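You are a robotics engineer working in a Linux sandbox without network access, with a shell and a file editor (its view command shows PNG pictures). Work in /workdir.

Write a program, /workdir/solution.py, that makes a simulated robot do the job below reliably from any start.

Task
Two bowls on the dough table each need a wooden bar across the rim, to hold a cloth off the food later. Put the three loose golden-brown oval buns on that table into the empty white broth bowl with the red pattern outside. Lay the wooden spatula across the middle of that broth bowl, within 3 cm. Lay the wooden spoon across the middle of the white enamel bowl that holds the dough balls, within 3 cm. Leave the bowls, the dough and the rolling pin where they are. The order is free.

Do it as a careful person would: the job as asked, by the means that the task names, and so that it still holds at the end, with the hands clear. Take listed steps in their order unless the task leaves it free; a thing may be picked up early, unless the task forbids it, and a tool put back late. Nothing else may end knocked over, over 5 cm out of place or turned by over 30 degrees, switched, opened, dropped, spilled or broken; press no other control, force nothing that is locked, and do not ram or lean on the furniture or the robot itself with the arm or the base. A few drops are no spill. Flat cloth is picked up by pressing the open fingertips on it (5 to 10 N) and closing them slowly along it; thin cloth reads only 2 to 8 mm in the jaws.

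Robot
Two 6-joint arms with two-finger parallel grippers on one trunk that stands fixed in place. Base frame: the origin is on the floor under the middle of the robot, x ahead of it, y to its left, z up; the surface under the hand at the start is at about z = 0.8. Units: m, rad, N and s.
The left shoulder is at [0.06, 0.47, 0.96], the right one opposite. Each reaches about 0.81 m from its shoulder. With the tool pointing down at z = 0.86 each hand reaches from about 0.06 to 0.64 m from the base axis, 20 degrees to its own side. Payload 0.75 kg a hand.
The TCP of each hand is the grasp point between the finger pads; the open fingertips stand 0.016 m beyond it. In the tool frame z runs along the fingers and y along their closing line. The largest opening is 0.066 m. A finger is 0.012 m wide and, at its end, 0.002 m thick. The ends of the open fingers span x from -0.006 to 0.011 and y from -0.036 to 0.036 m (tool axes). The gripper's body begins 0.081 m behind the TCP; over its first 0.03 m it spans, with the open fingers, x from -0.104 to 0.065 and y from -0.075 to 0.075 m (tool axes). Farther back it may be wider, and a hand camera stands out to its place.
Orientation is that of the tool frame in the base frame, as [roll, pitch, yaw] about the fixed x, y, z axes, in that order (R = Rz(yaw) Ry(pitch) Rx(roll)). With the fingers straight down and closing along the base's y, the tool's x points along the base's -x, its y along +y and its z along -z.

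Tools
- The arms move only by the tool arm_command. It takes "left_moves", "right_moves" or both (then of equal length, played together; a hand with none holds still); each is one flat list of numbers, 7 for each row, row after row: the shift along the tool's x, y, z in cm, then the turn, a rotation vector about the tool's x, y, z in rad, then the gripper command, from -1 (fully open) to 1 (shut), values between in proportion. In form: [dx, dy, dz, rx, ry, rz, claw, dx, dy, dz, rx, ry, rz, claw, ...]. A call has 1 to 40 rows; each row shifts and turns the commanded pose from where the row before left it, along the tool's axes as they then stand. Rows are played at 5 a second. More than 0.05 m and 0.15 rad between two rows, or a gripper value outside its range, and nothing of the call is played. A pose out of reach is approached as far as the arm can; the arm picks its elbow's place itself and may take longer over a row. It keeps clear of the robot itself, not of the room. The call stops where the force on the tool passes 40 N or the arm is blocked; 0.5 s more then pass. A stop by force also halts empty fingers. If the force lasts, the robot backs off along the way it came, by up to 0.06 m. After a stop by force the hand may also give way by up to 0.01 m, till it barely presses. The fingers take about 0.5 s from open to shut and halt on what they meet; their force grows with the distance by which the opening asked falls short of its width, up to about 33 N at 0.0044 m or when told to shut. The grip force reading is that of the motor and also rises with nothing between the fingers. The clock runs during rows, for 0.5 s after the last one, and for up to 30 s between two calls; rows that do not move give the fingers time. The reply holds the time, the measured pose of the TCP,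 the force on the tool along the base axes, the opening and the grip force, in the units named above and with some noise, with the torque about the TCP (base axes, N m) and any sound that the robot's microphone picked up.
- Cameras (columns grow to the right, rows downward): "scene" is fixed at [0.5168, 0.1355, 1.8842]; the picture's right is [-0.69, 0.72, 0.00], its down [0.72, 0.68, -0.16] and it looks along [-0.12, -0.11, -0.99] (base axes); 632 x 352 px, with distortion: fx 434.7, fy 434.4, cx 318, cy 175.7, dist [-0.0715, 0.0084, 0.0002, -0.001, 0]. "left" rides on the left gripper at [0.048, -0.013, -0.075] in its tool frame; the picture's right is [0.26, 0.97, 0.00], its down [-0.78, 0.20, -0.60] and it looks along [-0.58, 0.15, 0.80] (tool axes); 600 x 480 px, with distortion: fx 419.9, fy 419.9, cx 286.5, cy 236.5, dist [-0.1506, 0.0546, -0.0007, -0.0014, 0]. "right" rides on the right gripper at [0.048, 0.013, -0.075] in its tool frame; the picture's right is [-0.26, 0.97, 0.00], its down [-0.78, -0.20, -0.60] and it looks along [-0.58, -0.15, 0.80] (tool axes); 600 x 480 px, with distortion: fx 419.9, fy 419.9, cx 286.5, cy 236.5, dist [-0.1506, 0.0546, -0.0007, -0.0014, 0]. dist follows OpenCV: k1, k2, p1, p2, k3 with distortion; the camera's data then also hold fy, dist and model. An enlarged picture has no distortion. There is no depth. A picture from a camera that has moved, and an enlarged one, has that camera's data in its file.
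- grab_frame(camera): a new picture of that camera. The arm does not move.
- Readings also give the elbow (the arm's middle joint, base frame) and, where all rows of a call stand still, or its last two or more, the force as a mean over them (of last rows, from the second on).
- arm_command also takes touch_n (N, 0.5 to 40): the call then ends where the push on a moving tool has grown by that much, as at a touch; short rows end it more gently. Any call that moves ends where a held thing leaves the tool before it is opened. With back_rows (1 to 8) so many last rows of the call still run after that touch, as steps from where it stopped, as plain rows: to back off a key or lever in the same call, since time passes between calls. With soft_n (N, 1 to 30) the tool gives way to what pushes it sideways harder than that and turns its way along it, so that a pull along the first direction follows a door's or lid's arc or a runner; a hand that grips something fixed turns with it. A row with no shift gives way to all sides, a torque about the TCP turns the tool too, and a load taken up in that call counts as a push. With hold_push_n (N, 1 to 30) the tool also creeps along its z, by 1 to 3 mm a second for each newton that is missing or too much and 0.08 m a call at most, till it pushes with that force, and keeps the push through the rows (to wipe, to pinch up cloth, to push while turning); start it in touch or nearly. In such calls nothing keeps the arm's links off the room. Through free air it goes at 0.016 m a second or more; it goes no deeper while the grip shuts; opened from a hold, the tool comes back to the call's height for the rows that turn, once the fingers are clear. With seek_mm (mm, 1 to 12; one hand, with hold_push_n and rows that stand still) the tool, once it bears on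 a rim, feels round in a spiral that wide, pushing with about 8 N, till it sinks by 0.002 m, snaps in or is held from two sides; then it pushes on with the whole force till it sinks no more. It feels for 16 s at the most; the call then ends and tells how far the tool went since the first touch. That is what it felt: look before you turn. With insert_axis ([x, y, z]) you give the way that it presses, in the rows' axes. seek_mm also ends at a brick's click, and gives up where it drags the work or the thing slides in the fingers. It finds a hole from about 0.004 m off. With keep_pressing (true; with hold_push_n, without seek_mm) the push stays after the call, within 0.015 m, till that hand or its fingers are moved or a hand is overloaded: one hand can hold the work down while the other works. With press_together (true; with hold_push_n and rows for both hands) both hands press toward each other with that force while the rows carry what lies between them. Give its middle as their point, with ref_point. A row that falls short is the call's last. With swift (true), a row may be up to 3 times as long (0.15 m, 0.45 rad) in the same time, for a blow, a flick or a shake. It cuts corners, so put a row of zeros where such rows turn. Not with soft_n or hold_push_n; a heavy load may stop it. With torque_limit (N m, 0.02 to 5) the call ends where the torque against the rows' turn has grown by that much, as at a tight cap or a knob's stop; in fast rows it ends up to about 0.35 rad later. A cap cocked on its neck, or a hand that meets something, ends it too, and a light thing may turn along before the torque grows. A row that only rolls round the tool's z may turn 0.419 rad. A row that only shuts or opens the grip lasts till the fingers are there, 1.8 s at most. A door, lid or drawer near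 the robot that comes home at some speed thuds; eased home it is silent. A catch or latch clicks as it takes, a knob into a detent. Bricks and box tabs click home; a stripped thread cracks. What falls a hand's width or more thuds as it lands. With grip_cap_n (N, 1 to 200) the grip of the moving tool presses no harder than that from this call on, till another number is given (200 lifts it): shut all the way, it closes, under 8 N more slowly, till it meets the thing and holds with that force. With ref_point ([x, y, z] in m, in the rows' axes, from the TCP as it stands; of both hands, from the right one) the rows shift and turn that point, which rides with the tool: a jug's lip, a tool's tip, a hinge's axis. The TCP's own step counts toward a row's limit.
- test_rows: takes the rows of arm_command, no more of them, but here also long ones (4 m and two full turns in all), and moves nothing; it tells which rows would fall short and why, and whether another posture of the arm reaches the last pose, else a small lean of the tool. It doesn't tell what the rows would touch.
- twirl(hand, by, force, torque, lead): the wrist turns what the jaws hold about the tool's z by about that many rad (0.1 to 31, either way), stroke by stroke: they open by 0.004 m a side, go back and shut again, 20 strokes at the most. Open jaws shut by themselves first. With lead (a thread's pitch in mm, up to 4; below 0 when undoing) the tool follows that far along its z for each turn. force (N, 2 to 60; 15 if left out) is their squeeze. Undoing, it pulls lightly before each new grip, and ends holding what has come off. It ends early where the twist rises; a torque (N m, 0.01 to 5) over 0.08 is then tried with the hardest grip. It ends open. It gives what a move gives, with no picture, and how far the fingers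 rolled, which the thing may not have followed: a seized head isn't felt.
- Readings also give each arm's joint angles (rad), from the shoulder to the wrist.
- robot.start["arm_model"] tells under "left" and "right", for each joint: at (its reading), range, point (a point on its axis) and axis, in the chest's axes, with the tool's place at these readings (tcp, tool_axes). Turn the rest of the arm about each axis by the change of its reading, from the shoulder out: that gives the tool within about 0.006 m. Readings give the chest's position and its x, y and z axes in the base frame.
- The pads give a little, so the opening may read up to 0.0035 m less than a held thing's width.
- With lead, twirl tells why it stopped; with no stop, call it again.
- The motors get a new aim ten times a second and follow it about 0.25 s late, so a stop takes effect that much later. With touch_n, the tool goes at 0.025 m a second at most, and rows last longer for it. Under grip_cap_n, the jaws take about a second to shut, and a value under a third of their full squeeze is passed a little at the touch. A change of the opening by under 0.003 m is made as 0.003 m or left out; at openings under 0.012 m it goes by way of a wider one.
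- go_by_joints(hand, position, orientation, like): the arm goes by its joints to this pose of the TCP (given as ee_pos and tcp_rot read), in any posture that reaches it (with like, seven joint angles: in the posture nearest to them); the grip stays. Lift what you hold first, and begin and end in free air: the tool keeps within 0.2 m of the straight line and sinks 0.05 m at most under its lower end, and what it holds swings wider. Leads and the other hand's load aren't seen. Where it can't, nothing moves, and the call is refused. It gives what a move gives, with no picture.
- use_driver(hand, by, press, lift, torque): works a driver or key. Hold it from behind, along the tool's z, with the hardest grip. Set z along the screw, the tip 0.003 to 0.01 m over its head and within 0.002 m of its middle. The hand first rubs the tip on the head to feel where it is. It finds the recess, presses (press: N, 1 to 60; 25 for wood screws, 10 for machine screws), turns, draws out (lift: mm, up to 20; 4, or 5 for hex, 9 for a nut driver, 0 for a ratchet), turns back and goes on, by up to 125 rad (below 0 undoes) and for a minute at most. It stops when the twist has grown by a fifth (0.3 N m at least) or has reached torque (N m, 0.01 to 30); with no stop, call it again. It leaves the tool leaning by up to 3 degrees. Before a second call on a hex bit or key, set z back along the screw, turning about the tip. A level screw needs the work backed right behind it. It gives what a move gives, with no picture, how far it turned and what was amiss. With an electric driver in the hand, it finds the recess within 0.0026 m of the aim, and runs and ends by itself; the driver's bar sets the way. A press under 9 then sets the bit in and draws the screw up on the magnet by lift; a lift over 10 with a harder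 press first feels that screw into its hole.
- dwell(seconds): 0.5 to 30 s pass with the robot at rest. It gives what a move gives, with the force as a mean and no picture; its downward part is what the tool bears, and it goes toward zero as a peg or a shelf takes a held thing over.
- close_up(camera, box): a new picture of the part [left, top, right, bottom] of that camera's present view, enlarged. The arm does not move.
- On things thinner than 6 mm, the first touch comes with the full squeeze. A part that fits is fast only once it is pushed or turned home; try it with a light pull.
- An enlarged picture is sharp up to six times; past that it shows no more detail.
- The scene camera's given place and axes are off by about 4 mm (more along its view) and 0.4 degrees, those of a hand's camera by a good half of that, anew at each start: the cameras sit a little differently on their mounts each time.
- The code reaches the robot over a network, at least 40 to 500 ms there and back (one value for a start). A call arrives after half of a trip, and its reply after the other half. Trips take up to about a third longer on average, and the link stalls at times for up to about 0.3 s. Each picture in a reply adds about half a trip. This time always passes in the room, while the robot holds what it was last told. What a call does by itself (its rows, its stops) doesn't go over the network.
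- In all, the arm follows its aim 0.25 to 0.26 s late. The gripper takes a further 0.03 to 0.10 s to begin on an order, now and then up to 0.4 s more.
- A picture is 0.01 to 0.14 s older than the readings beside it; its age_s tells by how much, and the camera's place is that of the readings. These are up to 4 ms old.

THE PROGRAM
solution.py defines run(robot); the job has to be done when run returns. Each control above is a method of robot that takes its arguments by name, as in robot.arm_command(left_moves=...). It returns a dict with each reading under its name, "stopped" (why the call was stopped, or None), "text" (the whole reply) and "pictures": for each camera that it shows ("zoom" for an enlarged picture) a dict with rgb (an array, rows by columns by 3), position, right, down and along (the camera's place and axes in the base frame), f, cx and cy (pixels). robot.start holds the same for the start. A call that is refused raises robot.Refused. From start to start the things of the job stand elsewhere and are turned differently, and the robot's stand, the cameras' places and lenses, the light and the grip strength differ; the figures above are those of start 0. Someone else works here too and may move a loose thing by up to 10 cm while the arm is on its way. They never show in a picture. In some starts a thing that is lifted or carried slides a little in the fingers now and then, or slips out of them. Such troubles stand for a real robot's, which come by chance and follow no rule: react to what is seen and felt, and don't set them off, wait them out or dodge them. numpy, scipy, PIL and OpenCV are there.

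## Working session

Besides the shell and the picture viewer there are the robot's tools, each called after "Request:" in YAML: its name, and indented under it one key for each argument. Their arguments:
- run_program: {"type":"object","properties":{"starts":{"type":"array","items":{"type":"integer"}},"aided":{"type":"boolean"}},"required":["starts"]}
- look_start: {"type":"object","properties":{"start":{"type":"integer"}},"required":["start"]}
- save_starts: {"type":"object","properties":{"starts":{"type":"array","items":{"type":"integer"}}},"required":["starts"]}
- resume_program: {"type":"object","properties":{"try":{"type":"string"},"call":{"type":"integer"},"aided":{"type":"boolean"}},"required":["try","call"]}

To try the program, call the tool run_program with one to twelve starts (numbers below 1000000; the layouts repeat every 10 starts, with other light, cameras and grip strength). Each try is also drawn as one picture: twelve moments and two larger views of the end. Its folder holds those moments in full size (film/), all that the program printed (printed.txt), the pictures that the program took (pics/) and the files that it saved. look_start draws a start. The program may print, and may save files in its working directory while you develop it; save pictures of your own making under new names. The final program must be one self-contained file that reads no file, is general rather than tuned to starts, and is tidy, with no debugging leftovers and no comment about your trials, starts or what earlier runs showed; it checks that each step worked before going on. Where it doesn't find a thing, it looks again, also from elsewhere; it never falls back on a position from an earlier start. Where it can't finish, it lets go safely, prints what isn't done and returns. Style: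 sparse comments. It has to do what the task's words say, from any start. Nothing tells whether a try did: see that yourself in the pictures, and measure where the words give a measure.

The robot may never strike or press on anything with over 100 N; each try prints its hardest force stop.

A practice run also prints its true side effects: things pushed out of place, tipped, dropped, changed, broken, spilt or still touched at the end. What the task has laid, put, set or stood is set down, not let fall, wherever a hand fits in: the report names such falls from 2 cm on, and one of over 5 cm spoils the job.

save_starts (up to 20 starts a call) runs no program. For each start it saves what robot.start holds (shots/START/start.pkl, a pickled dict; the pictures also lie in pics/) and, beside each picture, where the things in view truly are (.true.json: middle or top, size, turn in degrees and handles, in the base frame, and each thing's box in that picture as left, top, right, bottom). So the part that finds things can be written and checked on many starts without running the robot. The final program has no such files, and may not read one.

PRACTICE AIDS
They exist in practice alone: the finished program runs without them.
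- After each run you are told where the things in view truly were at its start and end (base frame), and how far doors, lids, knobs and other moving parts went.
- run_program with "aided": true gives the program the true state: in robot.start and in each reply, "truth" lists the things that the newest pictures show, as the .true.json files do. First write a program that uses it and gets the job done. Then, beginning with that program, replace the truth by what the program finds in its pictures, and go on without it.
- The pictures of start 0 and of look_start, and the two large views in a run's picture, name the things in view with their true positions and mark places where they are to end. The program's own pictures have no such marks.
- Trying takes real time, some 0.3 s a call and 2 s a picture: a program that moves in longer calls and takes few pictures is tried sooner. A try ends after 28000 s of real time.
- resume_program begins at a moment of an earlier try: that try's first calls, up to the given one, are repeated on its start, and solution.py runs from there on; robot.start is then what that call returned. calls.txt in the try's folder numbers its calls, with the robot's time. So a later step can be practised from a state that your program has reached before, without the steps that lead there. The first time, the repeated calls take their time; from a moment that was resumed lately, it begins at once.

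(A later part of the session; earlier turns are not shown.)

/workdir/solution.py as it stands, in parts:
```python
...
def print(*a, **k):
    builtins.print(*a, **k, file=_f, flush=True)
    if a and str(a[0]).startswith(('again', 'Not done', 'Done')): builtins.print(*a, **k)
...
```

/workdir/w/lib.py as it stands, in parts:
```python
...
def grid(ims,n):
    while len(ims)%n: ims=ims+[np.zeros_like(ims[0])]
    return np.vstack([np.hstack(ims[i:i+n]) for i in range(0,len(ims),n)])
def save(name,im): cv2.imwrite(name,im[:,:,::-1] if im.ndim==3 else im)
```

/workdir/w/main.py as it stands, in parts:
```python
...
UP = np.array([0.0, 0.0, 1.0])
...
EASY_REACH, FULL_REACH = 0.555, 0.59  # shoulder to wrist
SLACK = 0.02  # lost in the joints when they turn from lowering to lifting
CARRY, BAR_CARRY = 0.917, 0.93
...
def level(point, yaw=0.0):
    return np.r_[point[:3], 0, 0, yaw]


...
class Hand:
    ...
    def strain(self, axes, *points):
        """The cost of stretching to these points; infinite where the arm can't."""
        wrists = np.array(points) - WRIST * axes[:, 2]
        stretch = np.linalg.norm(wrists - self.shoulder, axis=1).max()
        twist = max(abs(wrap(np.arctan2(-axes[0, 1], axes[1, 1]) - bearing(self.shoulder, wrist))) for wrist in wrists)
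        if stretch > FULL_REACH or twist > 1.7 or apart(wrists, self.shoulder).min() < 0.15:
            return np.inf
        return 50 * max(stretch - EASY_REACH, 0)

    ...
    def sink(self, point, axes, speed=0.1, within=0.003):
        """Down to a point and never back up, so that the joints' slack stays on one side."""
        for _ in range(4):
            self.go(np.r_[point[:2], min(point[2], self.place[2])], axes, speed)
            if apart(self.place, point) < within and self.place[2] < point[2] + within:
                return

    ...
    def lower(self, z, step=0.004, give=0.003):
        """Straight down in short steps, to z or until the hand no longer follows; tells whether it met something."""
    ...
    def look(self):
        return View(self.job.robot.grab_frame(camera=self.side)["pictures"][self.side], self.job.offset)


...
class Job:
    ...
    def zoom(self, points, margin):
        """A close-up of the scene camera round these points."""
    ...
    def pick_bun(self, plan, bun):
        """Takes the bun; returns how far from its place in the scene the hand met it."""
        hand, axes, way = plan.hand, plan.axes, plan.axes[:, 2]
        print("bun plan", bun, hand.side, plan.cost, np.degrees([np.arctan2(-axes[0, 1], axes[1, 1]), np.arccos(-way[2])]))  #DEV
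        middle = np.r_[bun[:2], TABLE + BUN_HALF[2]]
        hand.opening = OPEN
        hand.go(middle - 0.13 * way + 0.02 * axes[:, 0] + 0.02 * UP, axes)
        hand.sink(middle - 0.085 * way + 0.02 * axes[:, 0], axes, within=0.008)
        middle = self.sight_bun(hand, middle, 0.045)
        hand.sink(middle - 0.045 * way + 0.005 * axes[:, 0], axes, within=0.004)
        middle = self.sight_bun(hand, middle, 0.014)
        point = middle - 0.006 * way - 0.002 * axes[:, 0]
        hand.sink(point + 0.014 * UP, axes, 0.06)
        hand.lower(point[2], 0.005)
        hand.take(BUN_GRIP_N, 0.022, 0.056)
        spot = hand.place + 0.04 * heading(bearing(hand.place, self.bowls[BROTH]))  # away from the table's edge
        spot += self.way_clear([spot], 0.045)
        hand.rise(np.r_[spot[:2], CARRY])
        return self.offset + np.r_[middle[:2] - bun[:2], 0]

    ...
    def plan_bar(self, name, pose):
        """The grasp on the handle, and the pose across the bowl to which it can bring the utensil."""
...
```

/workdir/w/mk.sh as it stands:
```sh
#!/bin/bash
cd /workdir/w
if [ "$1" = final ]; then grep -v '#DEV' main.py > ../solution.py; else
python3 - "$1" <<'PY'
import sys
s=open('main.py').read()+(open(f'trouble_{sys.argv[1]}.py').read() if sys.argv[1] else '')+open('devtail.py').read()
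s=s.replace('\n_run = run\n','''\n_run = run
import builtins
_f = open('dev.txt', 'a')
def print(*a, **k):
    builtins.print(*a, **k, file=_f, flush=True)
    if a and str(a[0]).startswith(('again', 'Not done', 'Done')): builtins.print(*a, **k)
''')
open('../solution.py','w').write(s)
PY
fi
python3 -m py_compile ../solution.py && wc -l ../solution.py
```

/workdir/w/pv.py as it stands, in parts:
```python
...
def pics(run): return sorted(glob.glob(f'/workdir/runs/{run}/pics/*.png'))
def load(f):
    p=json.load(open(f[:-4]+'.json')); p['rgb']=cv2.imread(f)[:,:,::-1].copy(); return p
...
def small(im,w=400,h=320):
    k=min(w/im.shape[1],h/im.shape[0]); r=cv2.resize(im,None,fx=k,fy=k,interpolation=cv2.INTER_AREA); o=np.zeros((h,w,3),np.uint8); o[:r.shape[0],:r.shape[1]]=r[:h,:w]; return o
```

```bash
cd /workdir/runs/028_start1013; awk '/^bar spoon/{c++} c>=1 && c<=3' dev.txt | cut -c1-220 | head -130; ls pics | grep png | head -34 | tr '\n' ' '
```

```text
bar spoon [ 0.4547 -0.2773  0.806   0.      0.      3.1438]
bar plan right 1.4849877285571131 [  40. -140.]
  #15 t=213.9 r n=14 d=250 [ 0.352  -0.2751  0.9351] F [-7.1, -5.4, 2.6] w 0.045 0.1  
  #16 t=215.6 r n=5 d=77 [ 0.3898 -0.2762  0.8698] F [-5.0, -2.4, 5.0] w 0.045 0.0  
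  #17 grab_frame right
sight handle [ 0.4372 -0.3078  0.806 ] 0.66467804 guess [ 0.4387 -0.2773  0.806 ] offset [0. 0. 0.]
  #18 t=217.0 r n=3 d=46 [ 0.3771 -0.3057  0.8423] F [0.2, 2.7, 4.7] w 0.045 0.1  
  #19 grab_frame right
sight handle [ 0.4034 -0.3019  0.806 ] 0.3904178 guess [ 0.4032 -0.3079  0.806 ] offset [0. 0. 0.]
  #20 t=218.6 r n=3 d=25 [ 0.3957 -0.3041  0.8286] F [-9.5, -4.8, 7.9] w 0.045 0.1  
  #21 t=219.4 r n=1 d=4 [ 0.3982 -0.3025  0.8282] F [-9.3, -6.9, 9.1] w 0.0447 0.0  
  #22 t=220.2 r n=1 d=3 [ 0.3995 -0.3013  0.8281] F [-11.4, -7.3, 13.4] w 0.0447 0.1  
  #23 t=221.1 r n=1 d=3 [ 0.4005 -0.3005  0.8281] F [-11.6, -8.1, 16.3] w 0.0447 0.0  
  #24 t=221.9 r n=1 d=3 [ 0.4019 -0.2997  0.828 ] F [-13.7, -10.0, 20.8] w 0.0447 0.0  
  #25 t=222.8 r n=1 d=3 [ 0.4032 -0.2987  0.8281] F [-13.1, -8.8, 24.1] w 0.0447 0.0  
  #26 t=223.6 r n=1 d=4 [ 0.4048 -0.2979  0.8279] F [-17.5, -12.4, 28.2] w 0.0447 0.0  
  #27 t=224.4 r n=1 d=3 [ 0.405  -0.298   0.8279] F [-14.6, -9.8, 22.4] w 0.0447 0.0  
  #28 t=225.3 r n=1 d=3 [ 0.4051 -0.2981  0.8277] F [-9.3, -5.7, 17.5] w 0.045 0.1  
  #29 t=226.1 r n=1 d=3 [ 0.4049 -0.2984  0.8277] F [-4.5, -0.9, 12.1] w 0.0453 0.7  
  #30 t=227.0 r n=1 d=3 [ 0.4041 -0.299   0.8279] F [-0.5, 0.4, 6.9] w 0.0453 0.8  
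lowered None [0.0055 0.0029 0.0115]
  #31 t=232.4 r n=5 d=0 [ 0.4063 -0.2974  0.8348] F [-4.4, -1.1, 17.1] w 0.0135 32.2 {'grip_cap_n': 200} 
  #32 t=233.8 r n=3 d=0 [ 0.4035 -0.2994  0.8276] F [-0.3, -0.2, 7.1] w 0.0438 0.7  
  #33 t=235.7 r n=6 d=90 [ 0.3981 -0.3021  0.8997] F [0.2, 0.7, -9.9] w 0.0435 0.1  
again: the fingers caught the head, not the handle
  #34 t=237.1 r n=4 d=76 [ 0.3714 -0.318   0.9703] F [2.3, 0.2, -9.2] w 0.0435 0.0  
  #35 t=240.6 r n=14 d=249 [ 0.1307 -0.3025  1.0632] F [0.2, -3.6, -8.2] w 0.0657 0.0  
  #36 grab_frame scene
      TRUTH wooden spoon [0.467, -0.284, 0.808] 179.0 tilt 13 [0.795, 0.821]
bowl broth bowl [0.5447 0.214  0.873 ] 0.8039681
bowl enamel bowl [ 0.5867 -0.0047  0.87  ] 0.9592083
buns
  #37 close_up scene
find [ 0.485  -0.274   0.83    3.1416] {'spatula': (array([ 0.4754, -0.2777,  0.806 ,  0.    ,  3.1038]), 0.69), 'spoon': (array([ 0.4725, -0.279 ,  0.806 ,  0.    ,  3.1238]), 0.98)}
  #38 close_up scene
find [0.668  0.35   0.83   4.6251] {'spatula': (array([0.6705, 0.3573, 0.806 , 0.    , 4.6273]), 0.41), 'spoon': (array([0.6695, 0.3413, 0.806 , 0.    , 4.6318]), 0.4)}
  #39 close_up scene
find [0.668  0.302  0.83   4.6688] {'spatula': (array([0.6666, 0.3086, 0.806 , 0.    , 4.6888]), 0.36), 'spoon': (array([0.6674, 0.2996, 0.806 , 0.    , 4.6576]), 0.33)}
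  #40 close_up scene
find [0.533  0.224  0.83   3.0543] {'spatula': (array([0.551 , 0.2098, 0.879 , 0.    , 3.0454]), 0.88), 'spoon': (array([0.5494, 0.2102, 0.879 , 0.    , 3.0165]), 0.66)}
bar spoon [ 0.4725 -0.279   0.806   0.      0.      3.1238]
bar plan right 2.2246801546444868 [  40. -140.]
  #41 t=248.3 r n=14 d=278 [ 0.382  -0.2743  0.9364] F [-9.0, -7.0, 1.3] w 0.0447 0.2  
  #42 t=250.1 r n=6 d=79 [ 0.422  -0.2781  0.8687] F [-8.6, -6.2, 3.8] w 0.0447 0.1  
  #43 grab_frame right
sight handle [ 0.4694 -0.3089  0.806 ] 0.6310382 guess [ 0.4715 -0.279   0.806 ] offset [0. 0. 0.]
  #44 t=251.6 r n=3 d=44 [ 0.4105 -0.3043  0.8444] F [0.1, 1.7, 5.2] w 0.0447 0.0  
  #45 t=252.4 r n=1 d=7 [ 0.4068 -0.3075  0.8399] F [0.0, 1.9, 3.3] w 0.0447 0.1  
  #46 grab_frame right
sight handle [ 0.4356 -0.3028  0.806 ] 0.5140264 guess [ 0.4354 -0.3083  0.806 ] offset [0. 0. 0.]
  #47 t=253.9 r n=3 d=26 [ 0.4278 -0.3048  0.8307] F [-11.0, -5.8, 8.9] w 0.0444 0.0  
  #48 t=254.7 r n=1 d=4 [ 0.4315 -0.3025  0.8307] F [-12.2, -5.8, 9.5] w 0.0444 0.0  
  #49 t=255.6 r n=1 d=3 [ 0.4328 -0.302   0.8305] F [-10.6, -6.9, 15.2] w 0.0441 0.0  
  #50 t=256.4 r n=1 d=3 [ 0.4342 -0.3007  0.8304] F [-11.6, -6.3, 16.7] w 0.0441 0.1  
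  #51 t=257.2 r n=1 d=3 [ 0.4355 -0.3     0.8304] F [-13.3, -9.0, 20.3] w 0.0441 0.1  
  #52 t=258.1 r n=1 d=3 [ 0.4366 -0.2995  0.8304] F [-13.9, -10.6, 25.0] w 0.0441 0.0  
  #53 t=258.9 r n=1 d=4 [ 0.4383 -0.2985  0.8305] F [-14.5, -9.0, 27.3] w 0.0441 0.0  
  #54 t=259.8 r n=1 d=3 [ 0.4383 -0.2988  0.8303] F [-12.5, -7.8, 22.1] w 0.0444 0.1  
  #55 t=260.6 r n=1 d=3 [ 0.4382 -0.2989  0.8302] F [-9.1, -5.2, 18.2] w 0.0447 0.1  
  #56 t=261.4 r n=1 d=3 [ 0.438  -0.2992  0.8304] F [-3.3, -0.7, 12.3] w 0.045 1.3  
  #57 t=262.3 r n=1 d=3 [ 0.4369 -0.2993  0.8301] F [-0.3, 0.6, 8.1] w 0.045 0.8  
lowered None [0.006  0.0034 0.0137]
  #58 t=264.5 r n=5 d=0 [ 0.4342 -0.3006  0.8255] F [-1.4, -0.2, 4.6] w 0.0 25.8 {'grip_cap_n': 200} 
again: the fingers missed it
  #59 t=266.0 r n=3 d=0 [ 0.4338 -0.3015  0.8244] F [-1.5, 0.1, 2.9] w 0.03 0.0  
  #60 t=267.8 r n=6 d=90 [ 0.429  -0.3037  0.8985] F [0.7, -0.8, -9.3] w 0.03 0.0  
  #61 t=269.2 r n=4 d=78 [ 0.4022 -0.3182  0.971 ] F [1.3, -0.4, -9.5] w 0.03 0.0  
  #62 t=272.7 r n=14 d=276 [ 0.1303 -0.2996  1.0591] F [1.0, -1.1, -8.2] w 0.066 0.0  
  #63 grab_frame scene
      TRUTH wooden spoon [0.472, -0.329, 0.808] 116.0 tilt 0 [0.8, 0.816]
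bowl broth bowl [0.5447 0.214  0.873 ] 0.8022591
bowl enamel bowl [ 0.5867 -0.0047  0.87  ] 0.9592652
buns
  #64 close_up scene
find [0.668  0.35   0.83   4.6251] {'spatula': (array([0.6698, 0.3574, 0.806 , 0.    , 4.6318]), 0.41), 'spoon': (array([0.6691, 0.3581, 0.806 , 0.    , 4.6096]), 0.38)}
  #65 close_up scene
find [0.668  0.302  0.83   4.6688] {'spatula': (array([0.6715, 0.3392, 0.806 , 0.    , 4.6488]), 0.4), 'spoon': (array([0.6652, 0.2954, 0.806 , 0.    , 4.7021]), 0.38)}
  #66 close_up scene
find [0.533  0.224  0.83   3.0543] {'spatula': (array([0.5513, 0.2098, 0.879 , 0.    , 3.0454]), 0.88), 'spoon': (array([0.5488, 0.2105, 0.879 , 0.    , 3.0254]), 0.66)}
  #67 close_up scene
find [0.671  0.377  0.83   4.6688] {'spatula': (array([0.6699, 0.3576, 0.806 , 0.    , 4.6265]), 0.41), 'spoon': (array([0.6704, 0.3578, 0.806 , 0.    , 4.6221]), 0.37)}
  #68 close_up scene
find [0.671  0.263  0.83   1.6144] {'spatula': (array([0.6712, 0.2744, 0.806 , 0.    , 1.6233]), 0.36), 'spoon': (array([0.6679, 0.2726, 0.806 , 0.    , 1.6567]), 0.38)}
  #69 close_up scene
find [0.674  0.206  0.83   4.7997] {'spatula': (array([0.6743, 0.2094, 0.806 , 0.    , 4.7774]), 0.45), 'spoon': (array([0.6744, 0.2088, 0.806 , 0.    , 4.7863]), 0.42)}
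  #70 close_up scene
find [ 0.488  -0.337   0.83    2.0508] {'spatula': (array([ 0.4825, -0.3293,  0.806 ,  0.    ,  2.0374]), 0.5), 'spoon': (array([ 0.479 , -0.3224,  0.806 ,  0.    ,  2.0308]), 0.86)}
again: the spoon is out of reach
  #71 grab_frame scene
bowl broth bowl [0.5447 0.214  0.873 ] 0.8041267
bowl enamel bowl [ 0.5867 -0.0047  0.87  ] 0.9592959
buns
  #72 close_up scene
find [0.668  0.35   0.83   4.6251] {'spatula': (array([0.6705, 0.3573, 0.806 , 0.    , 4.6273]), 0.41), 'spoon': (array([0.6689, 0.3414, 0.806 , 0.    , 4.6296]), 0.4)}
  #73 close_up scene
find [0.668  0.332  0.83   4.6688] {'spatula': (array([0.6716, 0.3417, 0.806 , 0.    , 4.651 ]), 0.42), 'spoon': (array([0.6694, 0.3413, 0.806 , 0.    , 4.6354]), 0.41)}
  #74 close_up scene
find [0.533  0.224  0.83   3.0543] {'spatula': (array([0.551 , 0.2098, 0.879 , 0.    , 3.0454]), 0.87), 'spoon': (array([0.5498, 0.2103, 0.879 , 0.    , 3.0143]), 0.66)}
  #75 close_up scene
find [0.671  0.263  0.83   1.6144] {'spatula': (array([0.6708, 0.2744, 0.806 , 0.    , 1.6278]), 0.36), 'spoon': (array([0.6688, 0.2703, 0.806 , 0.    , 1.6478]), 0.37)}
  #76 close_up scene
find [0.668  0.269  0.83   1.6144] {'spatula': (array([0.6717, 0.2742, 0.806 , 0.    , 1.6211]), 0.35), 'spoon': (array([0.6692, 0.2724, 0.806 , 0.    , 1.6478]), 0.37)}
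  #77 close_up scene
find [ 0.482  -0.322   0.83    2.0071] {'spatula': (array([ 0.4804, -0.3232,  0.806 ,  0.    ,  2.0138]), 0.6), 'spoon': (array([ 0.479 , -0.3224,  0.806 ,  0.    ,  2.0294]), 0.87)}
again: the spoon is out of reach
  #78 grab_frame scene
bowl broth bowl [0.5447 0.214  0.873 ] 0.8041302
bowl enamel bowl [ 0.5867 -0.0047  0.87  ] 0.9590787
buns
  #79 close_up scene
find [0.668  0.35   0.83   4.6251] {'spatula': (array([0.6694, 0.3574, 0.806 , 0.    , 4.6007]), 0.42), 'spoon': (array([0.6695, 0.3413, 0.806 , 0.    , 4.6362]), 0.4)}
  #80 close_up scene
find [0.668  0.332  0.83   4.6688] {'spatula': (array([0.6705, 0.3576, 0.806 , 0.    , 4.6265]), 0.43), 'spoon': (array([0.6695, 0.3412, 0.806 , 0.    , 4.6354]), 0.41)}
  #81 close_up scene
find [0.533  0.224  0.83   3.0543] {'spatula': (array([0.5513, 0.2098, 0.879 , 0.    , 3.0454]), 0.88), 'spoon': (array([0.5488, 0.2104, 0.879 , 0.    , 3.0254]), 0.66)}
  #82 close_up scene
find [0.671  0.26   0.83   1.6144] {'spatula': (array([0.6718, 0.2741, 0.806 , 0.    , 1.6211]), 0.36), 'spoon': (array([0.6688, 0.2733, 0.806 , 0.    , 1.65  ]), 0.36)}
  #83 close_up scene
find [0.668  0.269  0.83   1.6144] {'spatula': (array([0.671 , 0.2745, 0.806 , 0.    , 1.6233]), 0.35), 'spoon': (array([0.6685, 0.2734, 0.806 , 0.    , 1.6522]), 0.36)}
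  #84 close_up scene
find [ 0.482  -0.322   0.83    2.0071] {'spatula': (array([ 0.4806, -0.3235,  0.806 ,  0.    ,  2.0116]), 0.6), 'spoon': (array([ 0.479 , -0.3224,  0.806 ,  0.    ,  2.0294]), 0.87)}
again: the spoon is out of reach
  #85 grab_frame scene
bowl broth bowl [0.5447 0.214  0.873 ] 0.8035927
bowl enamel bowl [ 0.5867 -0.0047  0.87  ] 0.959265
buns
  #86 close_up scene
find [0.668  0.35   0.83   4.6251] {'spatula': (array([0.6701, 0.3573, 0.806 , 0.    , 4.6273]), 0.41), 'spoon': (array([0.6704, 0.3577, 0.806 , 0.    , 4.6207]), 0.37)}
  #87 close_up scene
find [0.668  0.332  0.83   4.6688] {'spatula': (array([0.6702, 0.3576, 0.806 , 0.    , 4.6288]), 0.42), 'spoon': (array([0.6696, 0.3415, 0.806 , 0.    , 4.6399]), 0.41)}
201_scene.png 202_zoom.png 203_zoom.png 204_zoom.png 205_zoom.png 206_scene.png 207_zoom.png 208_scene.png 209_zoom.png 210_zoom.png 211_zoom.png 212_zoom.png 215_right.png 217_right.png 236_scene.png 237_zoom.png 238_zoom.png 239_zoom.png 240_zoom.png 243_right.png 246_right.png 265_scene.png 266_zoom.png 267_zoom.png 268_zoom.png 269_zoom.png 270_zoom.png 271_zoom.png 272_zoom.png 273_scene.png 274_zoom.png 275_zoom.png 276_zoom.png 277_zoom.png 
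```

```bash
cd /workdir/w && cat > trouble_peek.py <<'E'


_take = Hand.take
def _peek(self, newtons, *a):
    if newtons > 100:
        self.look(); self.job.zoom(self.place, 0.22)
    _take(self, newtons, *a)
    if newtons > 100:
        self.look(); self.job.zoom(self.place, 0.22)
Hand.take = _peek
E
./mk.sh peek
```

```text
939 ../solution.py
```

Request:
resume_program:
  try: "026_start1013"
  call: 168
  aided: true

```text
start 1013: the program ran to its end; ended at 261 s after 59 calls; force stops 0; side effects: none; picture: runs/029_start1013/film.png
truly, at the start (base frame, m): baursak middle [0.389, 0.261, 0.814], turned 155.0 degrees; broth bowl middle [0.54, 0.21, 0.836], turned 7.0 degrees; baursak middle [0.355, 0.03, 0.814], turned 6.0 degrees; baursak middle [0.403, 0.139, 0.814], turned 35.0 degrees; wooden spoon middle [0.45, -0.283, 0.808], turned -180.0 degrees; enamel bowl middle [0.58, -0.01, 0.835], turned 90.0 degrees; wooden spatula middle [0.486, 0.455, 0.806], turned -180.0 degrees; chilled dough ball middle [0.537, -0.035, 0.821], turned 90.0 degrees; rolling pin middle [0.675, 0.29, 0.824], turned -90.0 degrees; chilled dough ball middle [0.58, 0.025, 0.82], turned 90.0 degrees; chilled dough ball middle [0.623, -0.035, 0.822], turned 90.0 degrees; rusk middle [0.71, 0.552, 0.813], turned 0.0 degrees; rusk middle [0.685, 0.595, 0.813], turned -120.0 degrees
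truly, at the end (base frame, m): baursak middle [0.554, 0.197, 0.823], turned 137.0 degrees; broth bowl middle [0.537, 0.208, 0.836], turned 2.0 degrees; baursak middle [0.514, 0.193, 0.831], turned 38.0 degrees; baursak middle [0.524, 0.231, 0.826], turned -28.0 degrees; wooden spoon middle [0.585, -0.008, 0.878], turned -140.0 degrees; enamel bowl middle [0.58, -0.01, 0.835], turned 90.0 degrees; wooden spatula middle [0.542, 0.203, 0.877], turned 174.0 degrees
truly, parts that move: wafer iron switch turns from -12 (shut) to 12 (open) degrees: -12 at the start, -12 to -12 on the way, -12 at the end; dough roller crank turns from 0 (shut) to 360 (open) degrees: -0 at the start, -0 to -0 on the way, -0 at the end
Done.
```

```bash
cd /workdir/w; awk '/^bar spoon/{c++} c>=1' ../runs/029_start1013/dev.txt | cut -c1-220 | head -62; python3 - <<'E'
from pv import *
F=[f for f in pics('029_start1013')]; i=[k for k,f in enumerate(F) if f.endswith('right.png')]
print([f[-14:] for f in F])
save('v2.png',grid([small(load(f)['rgb'],600,480) for f in F[i[1]:i[1]+6]],3))
E
```

```text
bar spoon [ 0.4547 -0.2773  0.806   0.      0.      3.1438]
bar plan right 1.4849877285571131 [  40. -140.]
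  #15 t=214.3 r n=14 d=250 [ 0.353  -0.2746  0.9368] F [-4.3, -1.9, 4.6] w 0.045 0.1  
  #16 t=216.2 r n=6 d=78 [ 0.3895 -0.2765  0.8684] F [-2.8, -0.4, 5.5] w 0.045 0.0  
  #17 grab_frame right
sight handle [ 0.4372 -0.3078  0.806 ] 0.66727185 guess [ 0.4387 -0.2773  0.806 ] offset [0. 0. 0.]
  #18 t=217.7 r n=3 d=46 [ 0.4098 -0.306   0.842 ] F [0.7, 2.6, 4.4] w 0.045 0.1  
  #19 grab_frame right
sight handle [ 0.4374 -0.3028  0.806 ] 0.6994795 guess [ 0.4372 -0.3078  0.806 ] offset [0. 0. 0.]
  #20 t=219.1 r n=3 d=26 [ 0.4277 -0.3064  0.8261] F [-8.3, -3.1, 6.2] w 0.045 0.1  
  #21 t=220.1 r n=1 d=6 [ 0.4332 -0.3028  0.8256] F [-9.9, -4.2, 4.5] w 0.045 0.0  
  #22 t=220.9 r n=1 d=3 [ 0.4338 -0.3023  0.8236] F [-6.0, -3.7, 5.8] w 0.045 0.1  
  #23 t=221.8 r n=1 d=3 [ 0.4351 -0.3011  0.8236] F [-7.0, -2.9, 10.5] w 0.0453 0.8  
  #24 t=222.6 r n=1 d=3 [ 0.436  -0.3006  0.8237] F [-14.0, -6.8, 18.1] w 0.0453 1.2  
  #25 t=223.4 r n=1 d=3 [ 0.4371 -0.2998  0.8238] F [-17.7, -8.2, 21.7] w 0.0456 1.9  
  #26 t=224.3 r n=1 d=4 [ 0.4384 -0.2991  0.8239] F [-21.6, -9.1, 26.5] w 0.0456 2.1  
  #27 t=225.1 r n=1 d=3 [ 0.438  -0.2993  0.8235] F [-18.1, -8.0, 19.9] w 0.045 0.5  
  #28 t=226.0 r n=1 d=3 [ 0.4378 -0.2996  0.8233] F [-15.1, -4.2, 15.4] w 0.0447 0.0  
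  #29 t=226.8 r n=1 d=3 [ 0.4375 -0.2997  0.823 ] F [-7.7, -1.1, 8.2] w 0.0447 0.1  
  #30 t=227.6 r n=1 d=3 [ 0.4372 -0.2999  0.823 ] F [-3.4, 0.0, 2.3] w 0.0447 0.0  
lowered None [0.0046 0.0029 0.0066]
  #31 grab_frame right
  #32 close_up scene
  #33 t=229.9 r n=5 d=0 [ 0.4374 -0.3004  0.8231] F [-1.5, -0.2, 2.3] w 0.0099 32.4 {'grip_cap_n': 200} 
  #34 grab_frame right
      TRUTH wooden spoon [0.45, -0.286, 0.808] -179.0 tilt 5 [0.798, 0.818]
  #35 close_up scene
aside [0. 0. 0.]
  #36 t=232.8 r n=9 d=127 [ 0.4331 -0.3022  0.9339] F [0.0, 1.2, -9.8] w 0.0096 32.6  
  #37 t=237.0 r n=18 d=317 [ 0.5793 -0.0139  0.9489] F [-20.6, -17.4, -3.8] w 0.0096 32.9  
  #38 t=238.0 r n=2 d=28 [ 0.5762 -0.0097  0.9264] F [3.0, 3.3, 5.3] w 0.0096 33.4  
  #39 t=238.9 r n=1 d=6 [ 0.5757 -0.0105  0.9207] F [3.4, 1.3, 5.6] w 0.0096 33.4  
  #40 close_up scene
      TRUTH wooden spoon [0.594, 0.018, 0.92] -140.0 tilt 7 [0.896, 0.945]
bowl check [ 0.5883 -0.0037  0.87  ] 0.8708347 old [ 0.5883 -0.0037  0.87  ] 0.8708347
held spoon expected [ 0.5895 -0.0021  0.9036 -2.4435] near [ 0.598   0.0246 -2.439 ] 0.78878766 far [ 0.5999  0.0263 -2.439 ] 0.78878766
  #41 t=241.6 r n=4 d=32 [ 0.5597 -0.0392  0.8852] F [19.7, 17.8, -3.8] w 0.0096 32.4  
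  #42 t=242.4 r n=1 d=5 [ 0.5647 -0.0388  0.8883] F [18.9, 15.8, -3.0] w 0.0096 32.7  
  #43 t=243.2 r n=1 d=3 [ 0.5652 -0.039   0.8882] F [17.0, 14.9, -0.4] w 0.0096 33.0  
  #44 t=244.1 r n=1 d=3 [ 0.5655 -0.039   0.8878] F [16.5, 13.7, -1.5] w 0.0096 33.1  
  #45 t=244.9 r n=1 d=3 [ 0.5657 -0.0388  0.8882] F [14.1, 11.8, -0.9] w 0.0096 32.4  
  #46 t=245.8 r n=1 d=3 [ 0.5661 -0.0385  0.8884] F [9.9, 9.0, 1.0] w 0.0096 33.1  
  #47 t=246.6 r n=1 d=3 [ 0.5661 -0.0387  0.8877] F [11.2, 10.5, 0.9] w 0.0096 33.1  
  #48 t=247.4 r n=1 d=3 [ 0.5665 -0.0385  0.8881] F [3.7, 3.7, 2.1] w 0.0096 33.1  
  #49 t=248.3 r n=1 d=3 [ 0.5665 -0.0386  0.888 ] F [5.2, 3.8, 1.2] w 0.0096 32.6  
lowered True [ 0.0018  0.0009 -0.0051]
  #50 grab_frame right
      TRUTH wooden spoon [0.585, -0.009, 0.888] -140.0 tilt 7 [0.864, 0.913]
  #51 t=250.3 r n=3 d=0 [ 0.5664 -0.0388  0.8878] F [-2.3, -1.4, -0.8] w 0.0378 0.1  
  #52 t=252.2 r n=6 d=90 [ 0.5655 -0.0401  0.9563] F [0.5, 0.7, -8.5] w 0.0378 0.1  
  #53 t=256.2 r n=17 d=508 [ 0.1297 -0.2998  1.0655] F [4.6, 8.6, 4.8] w 0.0657 0.1  
  #54 grab_frame scene
      TRUTH wooden spoon [0.585, -0.008, 0.878] -140.0 tilt 1 [0.869, 0.887]
bowl broth bowl [0.5447 0.214  0.873 ] 0.804223
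bowl enamel bowl [ 0.5867 -0.0043  0.87  ] 0.8724436
buns
  #55 close_up scene
find [0.59   0.005  0.83   3.8397] {'spatula': (array([0.5982, 0.0026, 0.876 , 0.    , 3.8486]), 0.67), 'spoon': (array([ 0.5921, -0.0037,  0.876 ,  0.    ,  3.8375]), 0.99)}
  #56 close_up scene
find [0.668  0.35   0.83   4.6251] {'spatula': (array([0.6702, 0.3573, 0.806 , 0.    , 4.6296]), 0.41), 'spoon': (array([0.6688, 0.3582, 0.806 , 0.    , 4.6096]), 0.38)}
  #57 close_up scene
find [0.674 0.206 0.83  4.756] {'spatula': (array([0.676 , 0.195 , 0.806 , 0.    , 4.7894]), 0.44), 'spoon': (array([0.6751, 0.1936, 0.806 , 0.    , 4.7938]), 0.42)}
['/201_scene.png', 's/202_zoom.png', 's/203_zoom.png', 's/204_zoom.png', 's/205_zoom.png', '/206_scene.png', 's/207_zoom.png', '/208_scene.png', 's/209_zoom.png', 's/210_zoom.png', 's/211_zoom.png', 's/212_zoom.png', '/215_right.png', '/218_right.png', '/230_right.png', 's/231_zoom.png', '/234_right.png', 's/235_zoom.png', 's/240_zoom.png', '/251_right.png', '/256_scene.png', 's/257_zoom.png', 's/258_zoom.png', 's/259_zoom.png', 's/260_zoom.png', 's/261_zoom.png']
```

View /workdir/w/v2.png

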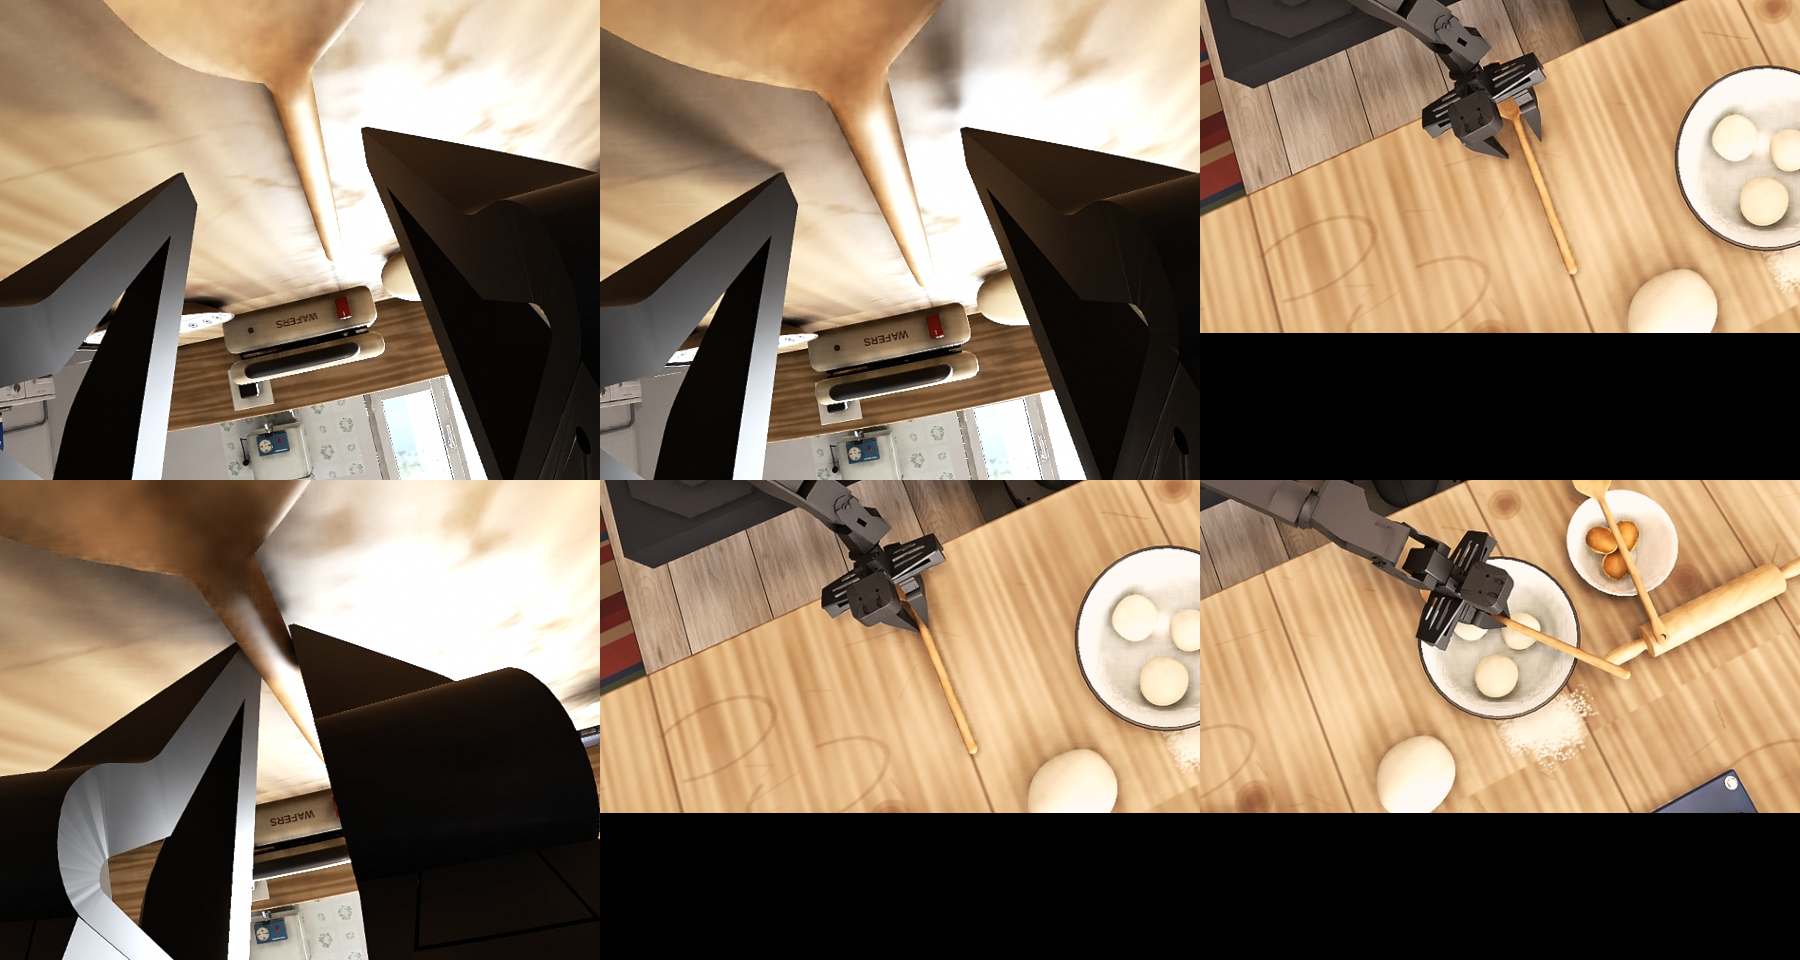

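```bash
cd /workdir/w && cat > t38.py <<'E'
from pv import *
import pickle
class R: start=pickle.load(open(sorted(glob.glob('/workdir/shots/*/start.pkl'))[0],'rb'))
job=M.Job(R); print(job.hands[1].shoulder, R.start['arm_model']['right']['range'])
for eb,bb in (((0.587,-0.005),(0.545,0.21)),((0.585,-0.06),(0.55,0.16)),((0.535,-0.06),(0.5,0.16))):
    job.bowls={M.ENAMEL:np.r_[eb,0.87],M.BROTH:np.r_[bb,0.873]}
    for name,ats in (('spoon',((0.45,-0.28),(0.45,-0.38),(0.56,-0.33),(0.42,-0.2),(0.39,-0.08))),('spatula',((0.45,0.42),(0.42,0.33)))):
      for at in ats:
        s=''
        for yaw in range(0,360,15):
            pose=M.level(np.r_[at,0.806],np.radians(yaw)); job.utensils={name:pose}
            p=job.plan_bar(name,pose); s+=' --' if not p else f' {p.hand.side[0]}{min(9,int(p.cost))}'
        print(eb,name[:3],f'{at[0]:.2f} {at[1]:+.2f}',s)
print(' '*29,*[f'{y//15:2d}' for y in range(0,360,15)])
E
time python3 t38.py
```

```text
[ 0.06   -0.47    0.9598] [[-3.05433, 3.05433], [-1.81514, 1.22173], [0.0, 0.0], [0.03491, 3.10669], [-3.05433, 3.05433], [-1.8326, 2.19911], [-3.05433, 3.05433]]
(0.587, -0.005) spo 0.45 -0.28  -- -- -- -- -- -- -- -- -- -- r1 r1 r1 r1 r1 r1 r1 r1 r1 -- -- -- -- --
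(0.587, -0.005) spo 0.45 -0.38  -- -- -- -- -- -- -- -- -- r1 r1 r1 r1 r1 r1 r1 r1 r1 -- -- -- -- -- --
(0.587, -0.005) spo 0.56 -0.33  -- -- -- -- -- -- -- -- -- r1 r1 r1 r1 r1 r1 r1 r1 r1 -- -- -- -- -- --
(0.587, -0.005) spo 0.42 -0.20  -- -- -- -- -- -- -- -- -- -- r2 r1 r1 r1 r1 r1 r1 r1 r1 r2 -- -- -- --
(0.587, -0.005) spo 0.39 -0.08  -- -- -- -- -- l4 l2 l1 l1 l1 l1 r1 r1 r1 r1 r1 r1 r1 r1 r1 r1 -- -- --
(0.587, -0.005) spa 0.45 +0.42  l0 l0 l0 l0 l0 l0 l0 l0 l0 l0 l0 l0 l0 l0 l0 l0 l0 l0 l0 l0 l0 l0 l0 l0
(0.587, -0.005) spa 0.42 +0.33  l0 l0 l0 l0 l0 l0 l0 l0 l0 l0 l0 l0 l0 l0 l0 l0 l0 l0 l0 l0 l0 l0 l0 l0
(0.585, -0.06) spo 0.45 -0.28  r0 r0 r0 r0 r0 r0 r1 -- -- r1 r0 r0 r0 r0 r0 r0 r0 r0 r0 -- -- r1 r1 r1
(0.585, -0.06) spo 0.45 -0.38  r0 r0 r0 r0 r0 r0 -- -- r2 r0 r0 r0 r0 r0 r0 r0 r0 r0 -- -- -- r1 r1 r1
(0.585, -0.06) spo 0.56 -0.33  r0 r0 r0 r0 r0 r0 r1 -- r1 r0 r0 r0 r0 r0 r0 r0 r0 r0 r0 -- r1 r1 r1 r1
(0.585, -0.06) spo 0.42 -0.20  r0 r0 r0 r0 r0 r0 r1 r1 -- -- r0 r0 r0 r0 r0 r0 r0 r0 r0 r0 -- -- r1 r1
(0.585, -0.06) spo 0.39 -0.08  r0 r0 r0 r0 r0 r0 r1 r1 r3 -- -- r0 r0 r0 r0 r0 r0 r0 r0 r0 r2 -- -- r1
(0.585, -0.06) spa 0.45 +0.42  l0 l0 l0 l0 l0 l0 l0 l0 l0 l0 l0 l0 l0 l0 l0 l0 l0 l0 l0 l0 l0 l0 l0 l0
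(0.585, -0.06) spa 0.42 +0.33  l0 l0 l0 l0 l0 l0 l0 l0 l0 l0 l0 l0 l0 l0 l0 l0 l0 l0 l0 l0 l0 l0 l0 l0
(0.535, -0.06) spo 0.45 -0.28  r0 r0 r0 r0 r0 r0 r0 r1 -- r0 r0 r0 r0 r0 r0 r0 r0 r0 r0 r1 -- r0 r0 r0
(0.535, -0.06) spo 0.45 -0.38  r0 r0 r0 r0 r0 r0 r1 -- r0 r0 r0 r0 r0 r0 r0 r0 r0 r0 r1 -- r0 r0 r0 r0
(0.535, -0.06) spo 0.56 -0.33  r0 r0 r0 r0 r0 r0 r0 -- r0 r0 r0 r0 r0 r0 r0 r0 r0 r0 r0 -- r0 r0 r0 r0
(0.535, -0.06) spo 0.42 -0.20  r0 r0 r0 r0 r0 r0 r0 r0 r2 r1 r0 r0 r0 r0 r0 r0 r0 r0 r0 r0 r2 r3 r0 r0
(0.535, -0.06) spo 0.39 -0.08  r0 r0 r0 r0 r1 r2 r2 r2 l1 l1 r0 r0 r0 r0 r0 r0 r0 r0 r2 r2 r2 r4 r1 r0
(0.535, -0.06) spa 0.45 +0.42  l0 l0 l0 l0 l0 l0 l0 l0 l0 l0 l0 l0 l0 l0 l0 l0 l0 l0 l0 l0 l0 l0 l0 l0
(0.535, -0.06) spa 0.42 +0.33  l0 l0 l0 l0 l0 l0 l0 l0 l0 l0 l0 l0 l0 l0 l0 l0 l0 l0 l0 l0 l0 l0 l0 l0
                               0  1  2  3  4  5  6  7  8  9 10 11 12 13 14 15 16 17 18 19 20 21 22 23
real	0m37.019s
user	0m37.182s
sys	0m0.024s
```

```bash
cd /workdir/w && python3 - <<'E'
s=open('main.py').read()
def rep(a,b):
    global s
    assert s.count(a)==1,(a,s.count(a)); s=s.replace(a,b)
rep('''        if stretch > FULL_REACH or twist > 1.7 or''','''        if stretch > FULL_REACH or twist > FULL_TWIST or''')
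rep('''        return 50 * max(stretch - EASY_REACH, 0)''','''        return 50 * max(stretch - EASY_REACH, 0) + 10 * max(twist - EASY_TWIST, 0)''')
rep('''SLACK = 0.02''','''EASY_TWIST, FULL_TWIST = 1.7, 2.2  # of the wrist
SLACK = 0.02''')
rep('''        hand.sink(point + 0.014 * UP, axes, 0.06)
        hand.lower(point[2] - 0.007)''','''        hand.sink(point + 0.018 * UP, axes, 0.06)
        hand.lower(point[2] - 0.007)''')
open('main.py','w').write(s)
E
python3 t38.py | grep spo; ./mk.sh; grep -n "grab_frame" ../runs/028_start1013/calls.txt | sed -n 18,32p; wc -l ../runs/028_start1013/calls.txt; head -3 ../runs/028_start1013/calls.txt
```

```text
(0.587, -0.005) spo 0.45 -0.28  -- -- -- -- -- -- -- r7 r4 r2 r1 r1 r1 r1 r1 r1 r1 r1 r1 r3 r5 -- -- --
(0.587, -0.005) spo 0.45 -0.38  -- -- -- -- -- -- -- r5 r3 r1 r1 r1 r1 r1 r1 r1 r1 r1 r3 r5 -- -- -- --
(0.587, -0.005) spo 0.56 -0.33  -- -- -- -- -- -- -- r6 r2 r1 r1 r1 r1 r1 r1 r1 r1 r1 r2 r5 -- -- -- --
(0.587, -0.005) spo 0.42 -0.20  -- -- -- -- -- -- -- -- r6 r4 r1 r1 r1 r1 r1 r1 r1 r1 r1 r1 r4 r6 -- --
(0.587, -0.005) spo 0.39 -0.08  -- -- -- -- -- l4 l2 l1 l1 l1 l1 r1 r1 r1 r1 r1 r1 r1 r1 r1 r1 r5 -- --
(0.585, -0.06) spo 0.45 -0.28  r0 r0 r0 r0 r0 r0 r1 r2 r3 r1 r0 r0 r0 r0 r0 r0 r0 r0 r0 r2 r3 r1 r1 r1
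(0.585, -0.06) spo 0.45 -0.38  r0 r0 r0 r0 r0 r0 r2 r4 r1 r0 r0 r0 r0 r0 r0 r0 r0 r0 r2 r4 r2 r1 r1 r1
(0.585, -0.06) spo 0.56 -0.33  r0 r0 r0 r0 r0 r0 r1 r3 r1 r0 r0 r0 r0 r0 r0 r0 r0 r0 r0 r3 r1 r1 r1 r1
(0.585, -0.06) spo 0.42 -0.20  r0 r0 r0 r0 r0 r0 r1 r1 r3 r2 r0 r0 r0 r0 r0 r0 r0 r0 r0 r0 r2 r2 r1 r1
(0.585, -0.06) spo 0.39 -0.08  r0 r0 r0 r0 r0 r0 r1 r1 r3 r4 r1 r0 r0 r0 r0 r0 r0 r0 r0 r0 r2 r4 r2 r1
(0.535, -0.06) spo 0.45 -0.28  r0 r0 r0 r0 r0 r0 r0 r1 r3 r0 r0 r0 r0 r0 r0 r0 r0 r0 r0 r0 r2 r0 r0 r0
(0.535, -0.06) spo 0.45 -0.38  r0 r0 r0 r0 r0 r0 r1 r2 r0 r0 r0 r0 r0 r0 r0 r0 r0 r0 r0 r3 r0 r0 r0 r0
(0.535, -0.06) spo 0.56 -0.33  r0 r0 r0 r0 r0 r0 r0 r2 r0 r0 r0 r0 r0 r0 r0 r0 r0 r0 r0 r2 r0 r0 r0 r0
(0.535, -0.06) spo 0.42 -0.20  r0 r0 r0 r0 r0 r0 r0 r0 r1 r1 r0 r0 r0 r0 r0 r0 r0 r0 r0 r0 r1 r3 r0 r0
(0.535, -0.06) spo 0.39 -0.08  r0 r0 r0 r0 r1 r2 r2 r2 l1 l1 r0 r0 r0 r0 r0 r0 r0 r0 r2 r2 r2 r3 r1 r0
930 ../solution.py
185:185 215.7 s grab_frame
187:187 217.1 s grab_frame
204:204 240.7 s grab_frame
211:211 250.2 s grab_frame
214:214 252.6 s grab_frame
231:231 272.8 s grab_frame
239:239 278.5 s grab_frame
246:246 283.8 s grab_frame
253:253 288.9 s grab_frame
260:260 293.8 s grab_frame
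267:267 298.9 s grab_frame
274:274 304.0 s grab_frame
281:281 309.1 s grab_frame
288:288 314.0 s grab_frame
295:295 318.9 s grab_frame
308 ../runs/028_start1013/calls.txt
1 2.8 s arm_command
2 5.7 s arm_command
3 5.8 s grab_frame
```

Request:
resume_program:
  try: "028_start1013"
  call: 230
  aided: true

```text
start 1013: the program ran to its end; ended at 335 s after 57 calls; force stops 0; side effects: none; picture: runs/030_start1013/film.png
truly, at the start (base frame, m): baursak middle [0.389, 0.261, 0.814], turned 155.0 degrees; broth bowl middle [0.54, 0.21, 0.836], turned 7.0 degrees; baursak middle [0.355, 0.03, 0.814], turned 6.0 degrees; baursak middle [0.403, 0.139, 0.814], turned 35.0 degrees; wooden spoon middle [0.45, -0.283, 0.808], turned -180.0 degrees; enamel bowl middle [0.58, -0.01, 0.835], turned 90.0 degrees; wooden spatula middle [0.486, 0.455, 0.806], turned -180.0 degrees; chilled dough ball middle [0.537, -0.035, 0.821], turned 90.0 degrees; rolling pin middle [0.675, 0.29, 0.824], turned -90.0 degrees; chilled dough ball middle [0.58, 0.025, 0.82], turned 90.0 degrees; chilled dough ball middle [0.623, -0.035, 0.822], turned 90.0 degrees; rusk middle [0.71, 0.552, 0.813], turned 0.0 degrees; rusk middle [0.685, 0.595, 0.813], turned -120.0 degrees
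truly, at the end (base frame, m): baursak middle [0.554, 0.197, 0.823], turned 137.0 degrees; broth bowl middle [0.537, 0.208, 0.836], turned 2.0 degrees; baursak middle [0.514, 0.193, 0.831], turned 38.0 degrees; baursak middle [0.524, 0.231, 0.826], turned -28.0 degrees; wooden spoon middle [0.582, -0.012, 0.878], turned -140.0 degrees; enamel bowl middle [0.58, -0.01, 0.835], turned 90.0 degrees; wooden spatula middle [0.542, 0.203, 0.877], turned 174.0 degrees
truly, parts that move: wafer iron switch turns from -12 (shut) to 12 (open) degrees: -12 at the start, -12 to -12 on the way, -12 at the end; dough roller crank turns from 0 (shut) to 360 (open) degrees: -0 at the start, -0 to -0 on the way, -0 at the end
Done.
```

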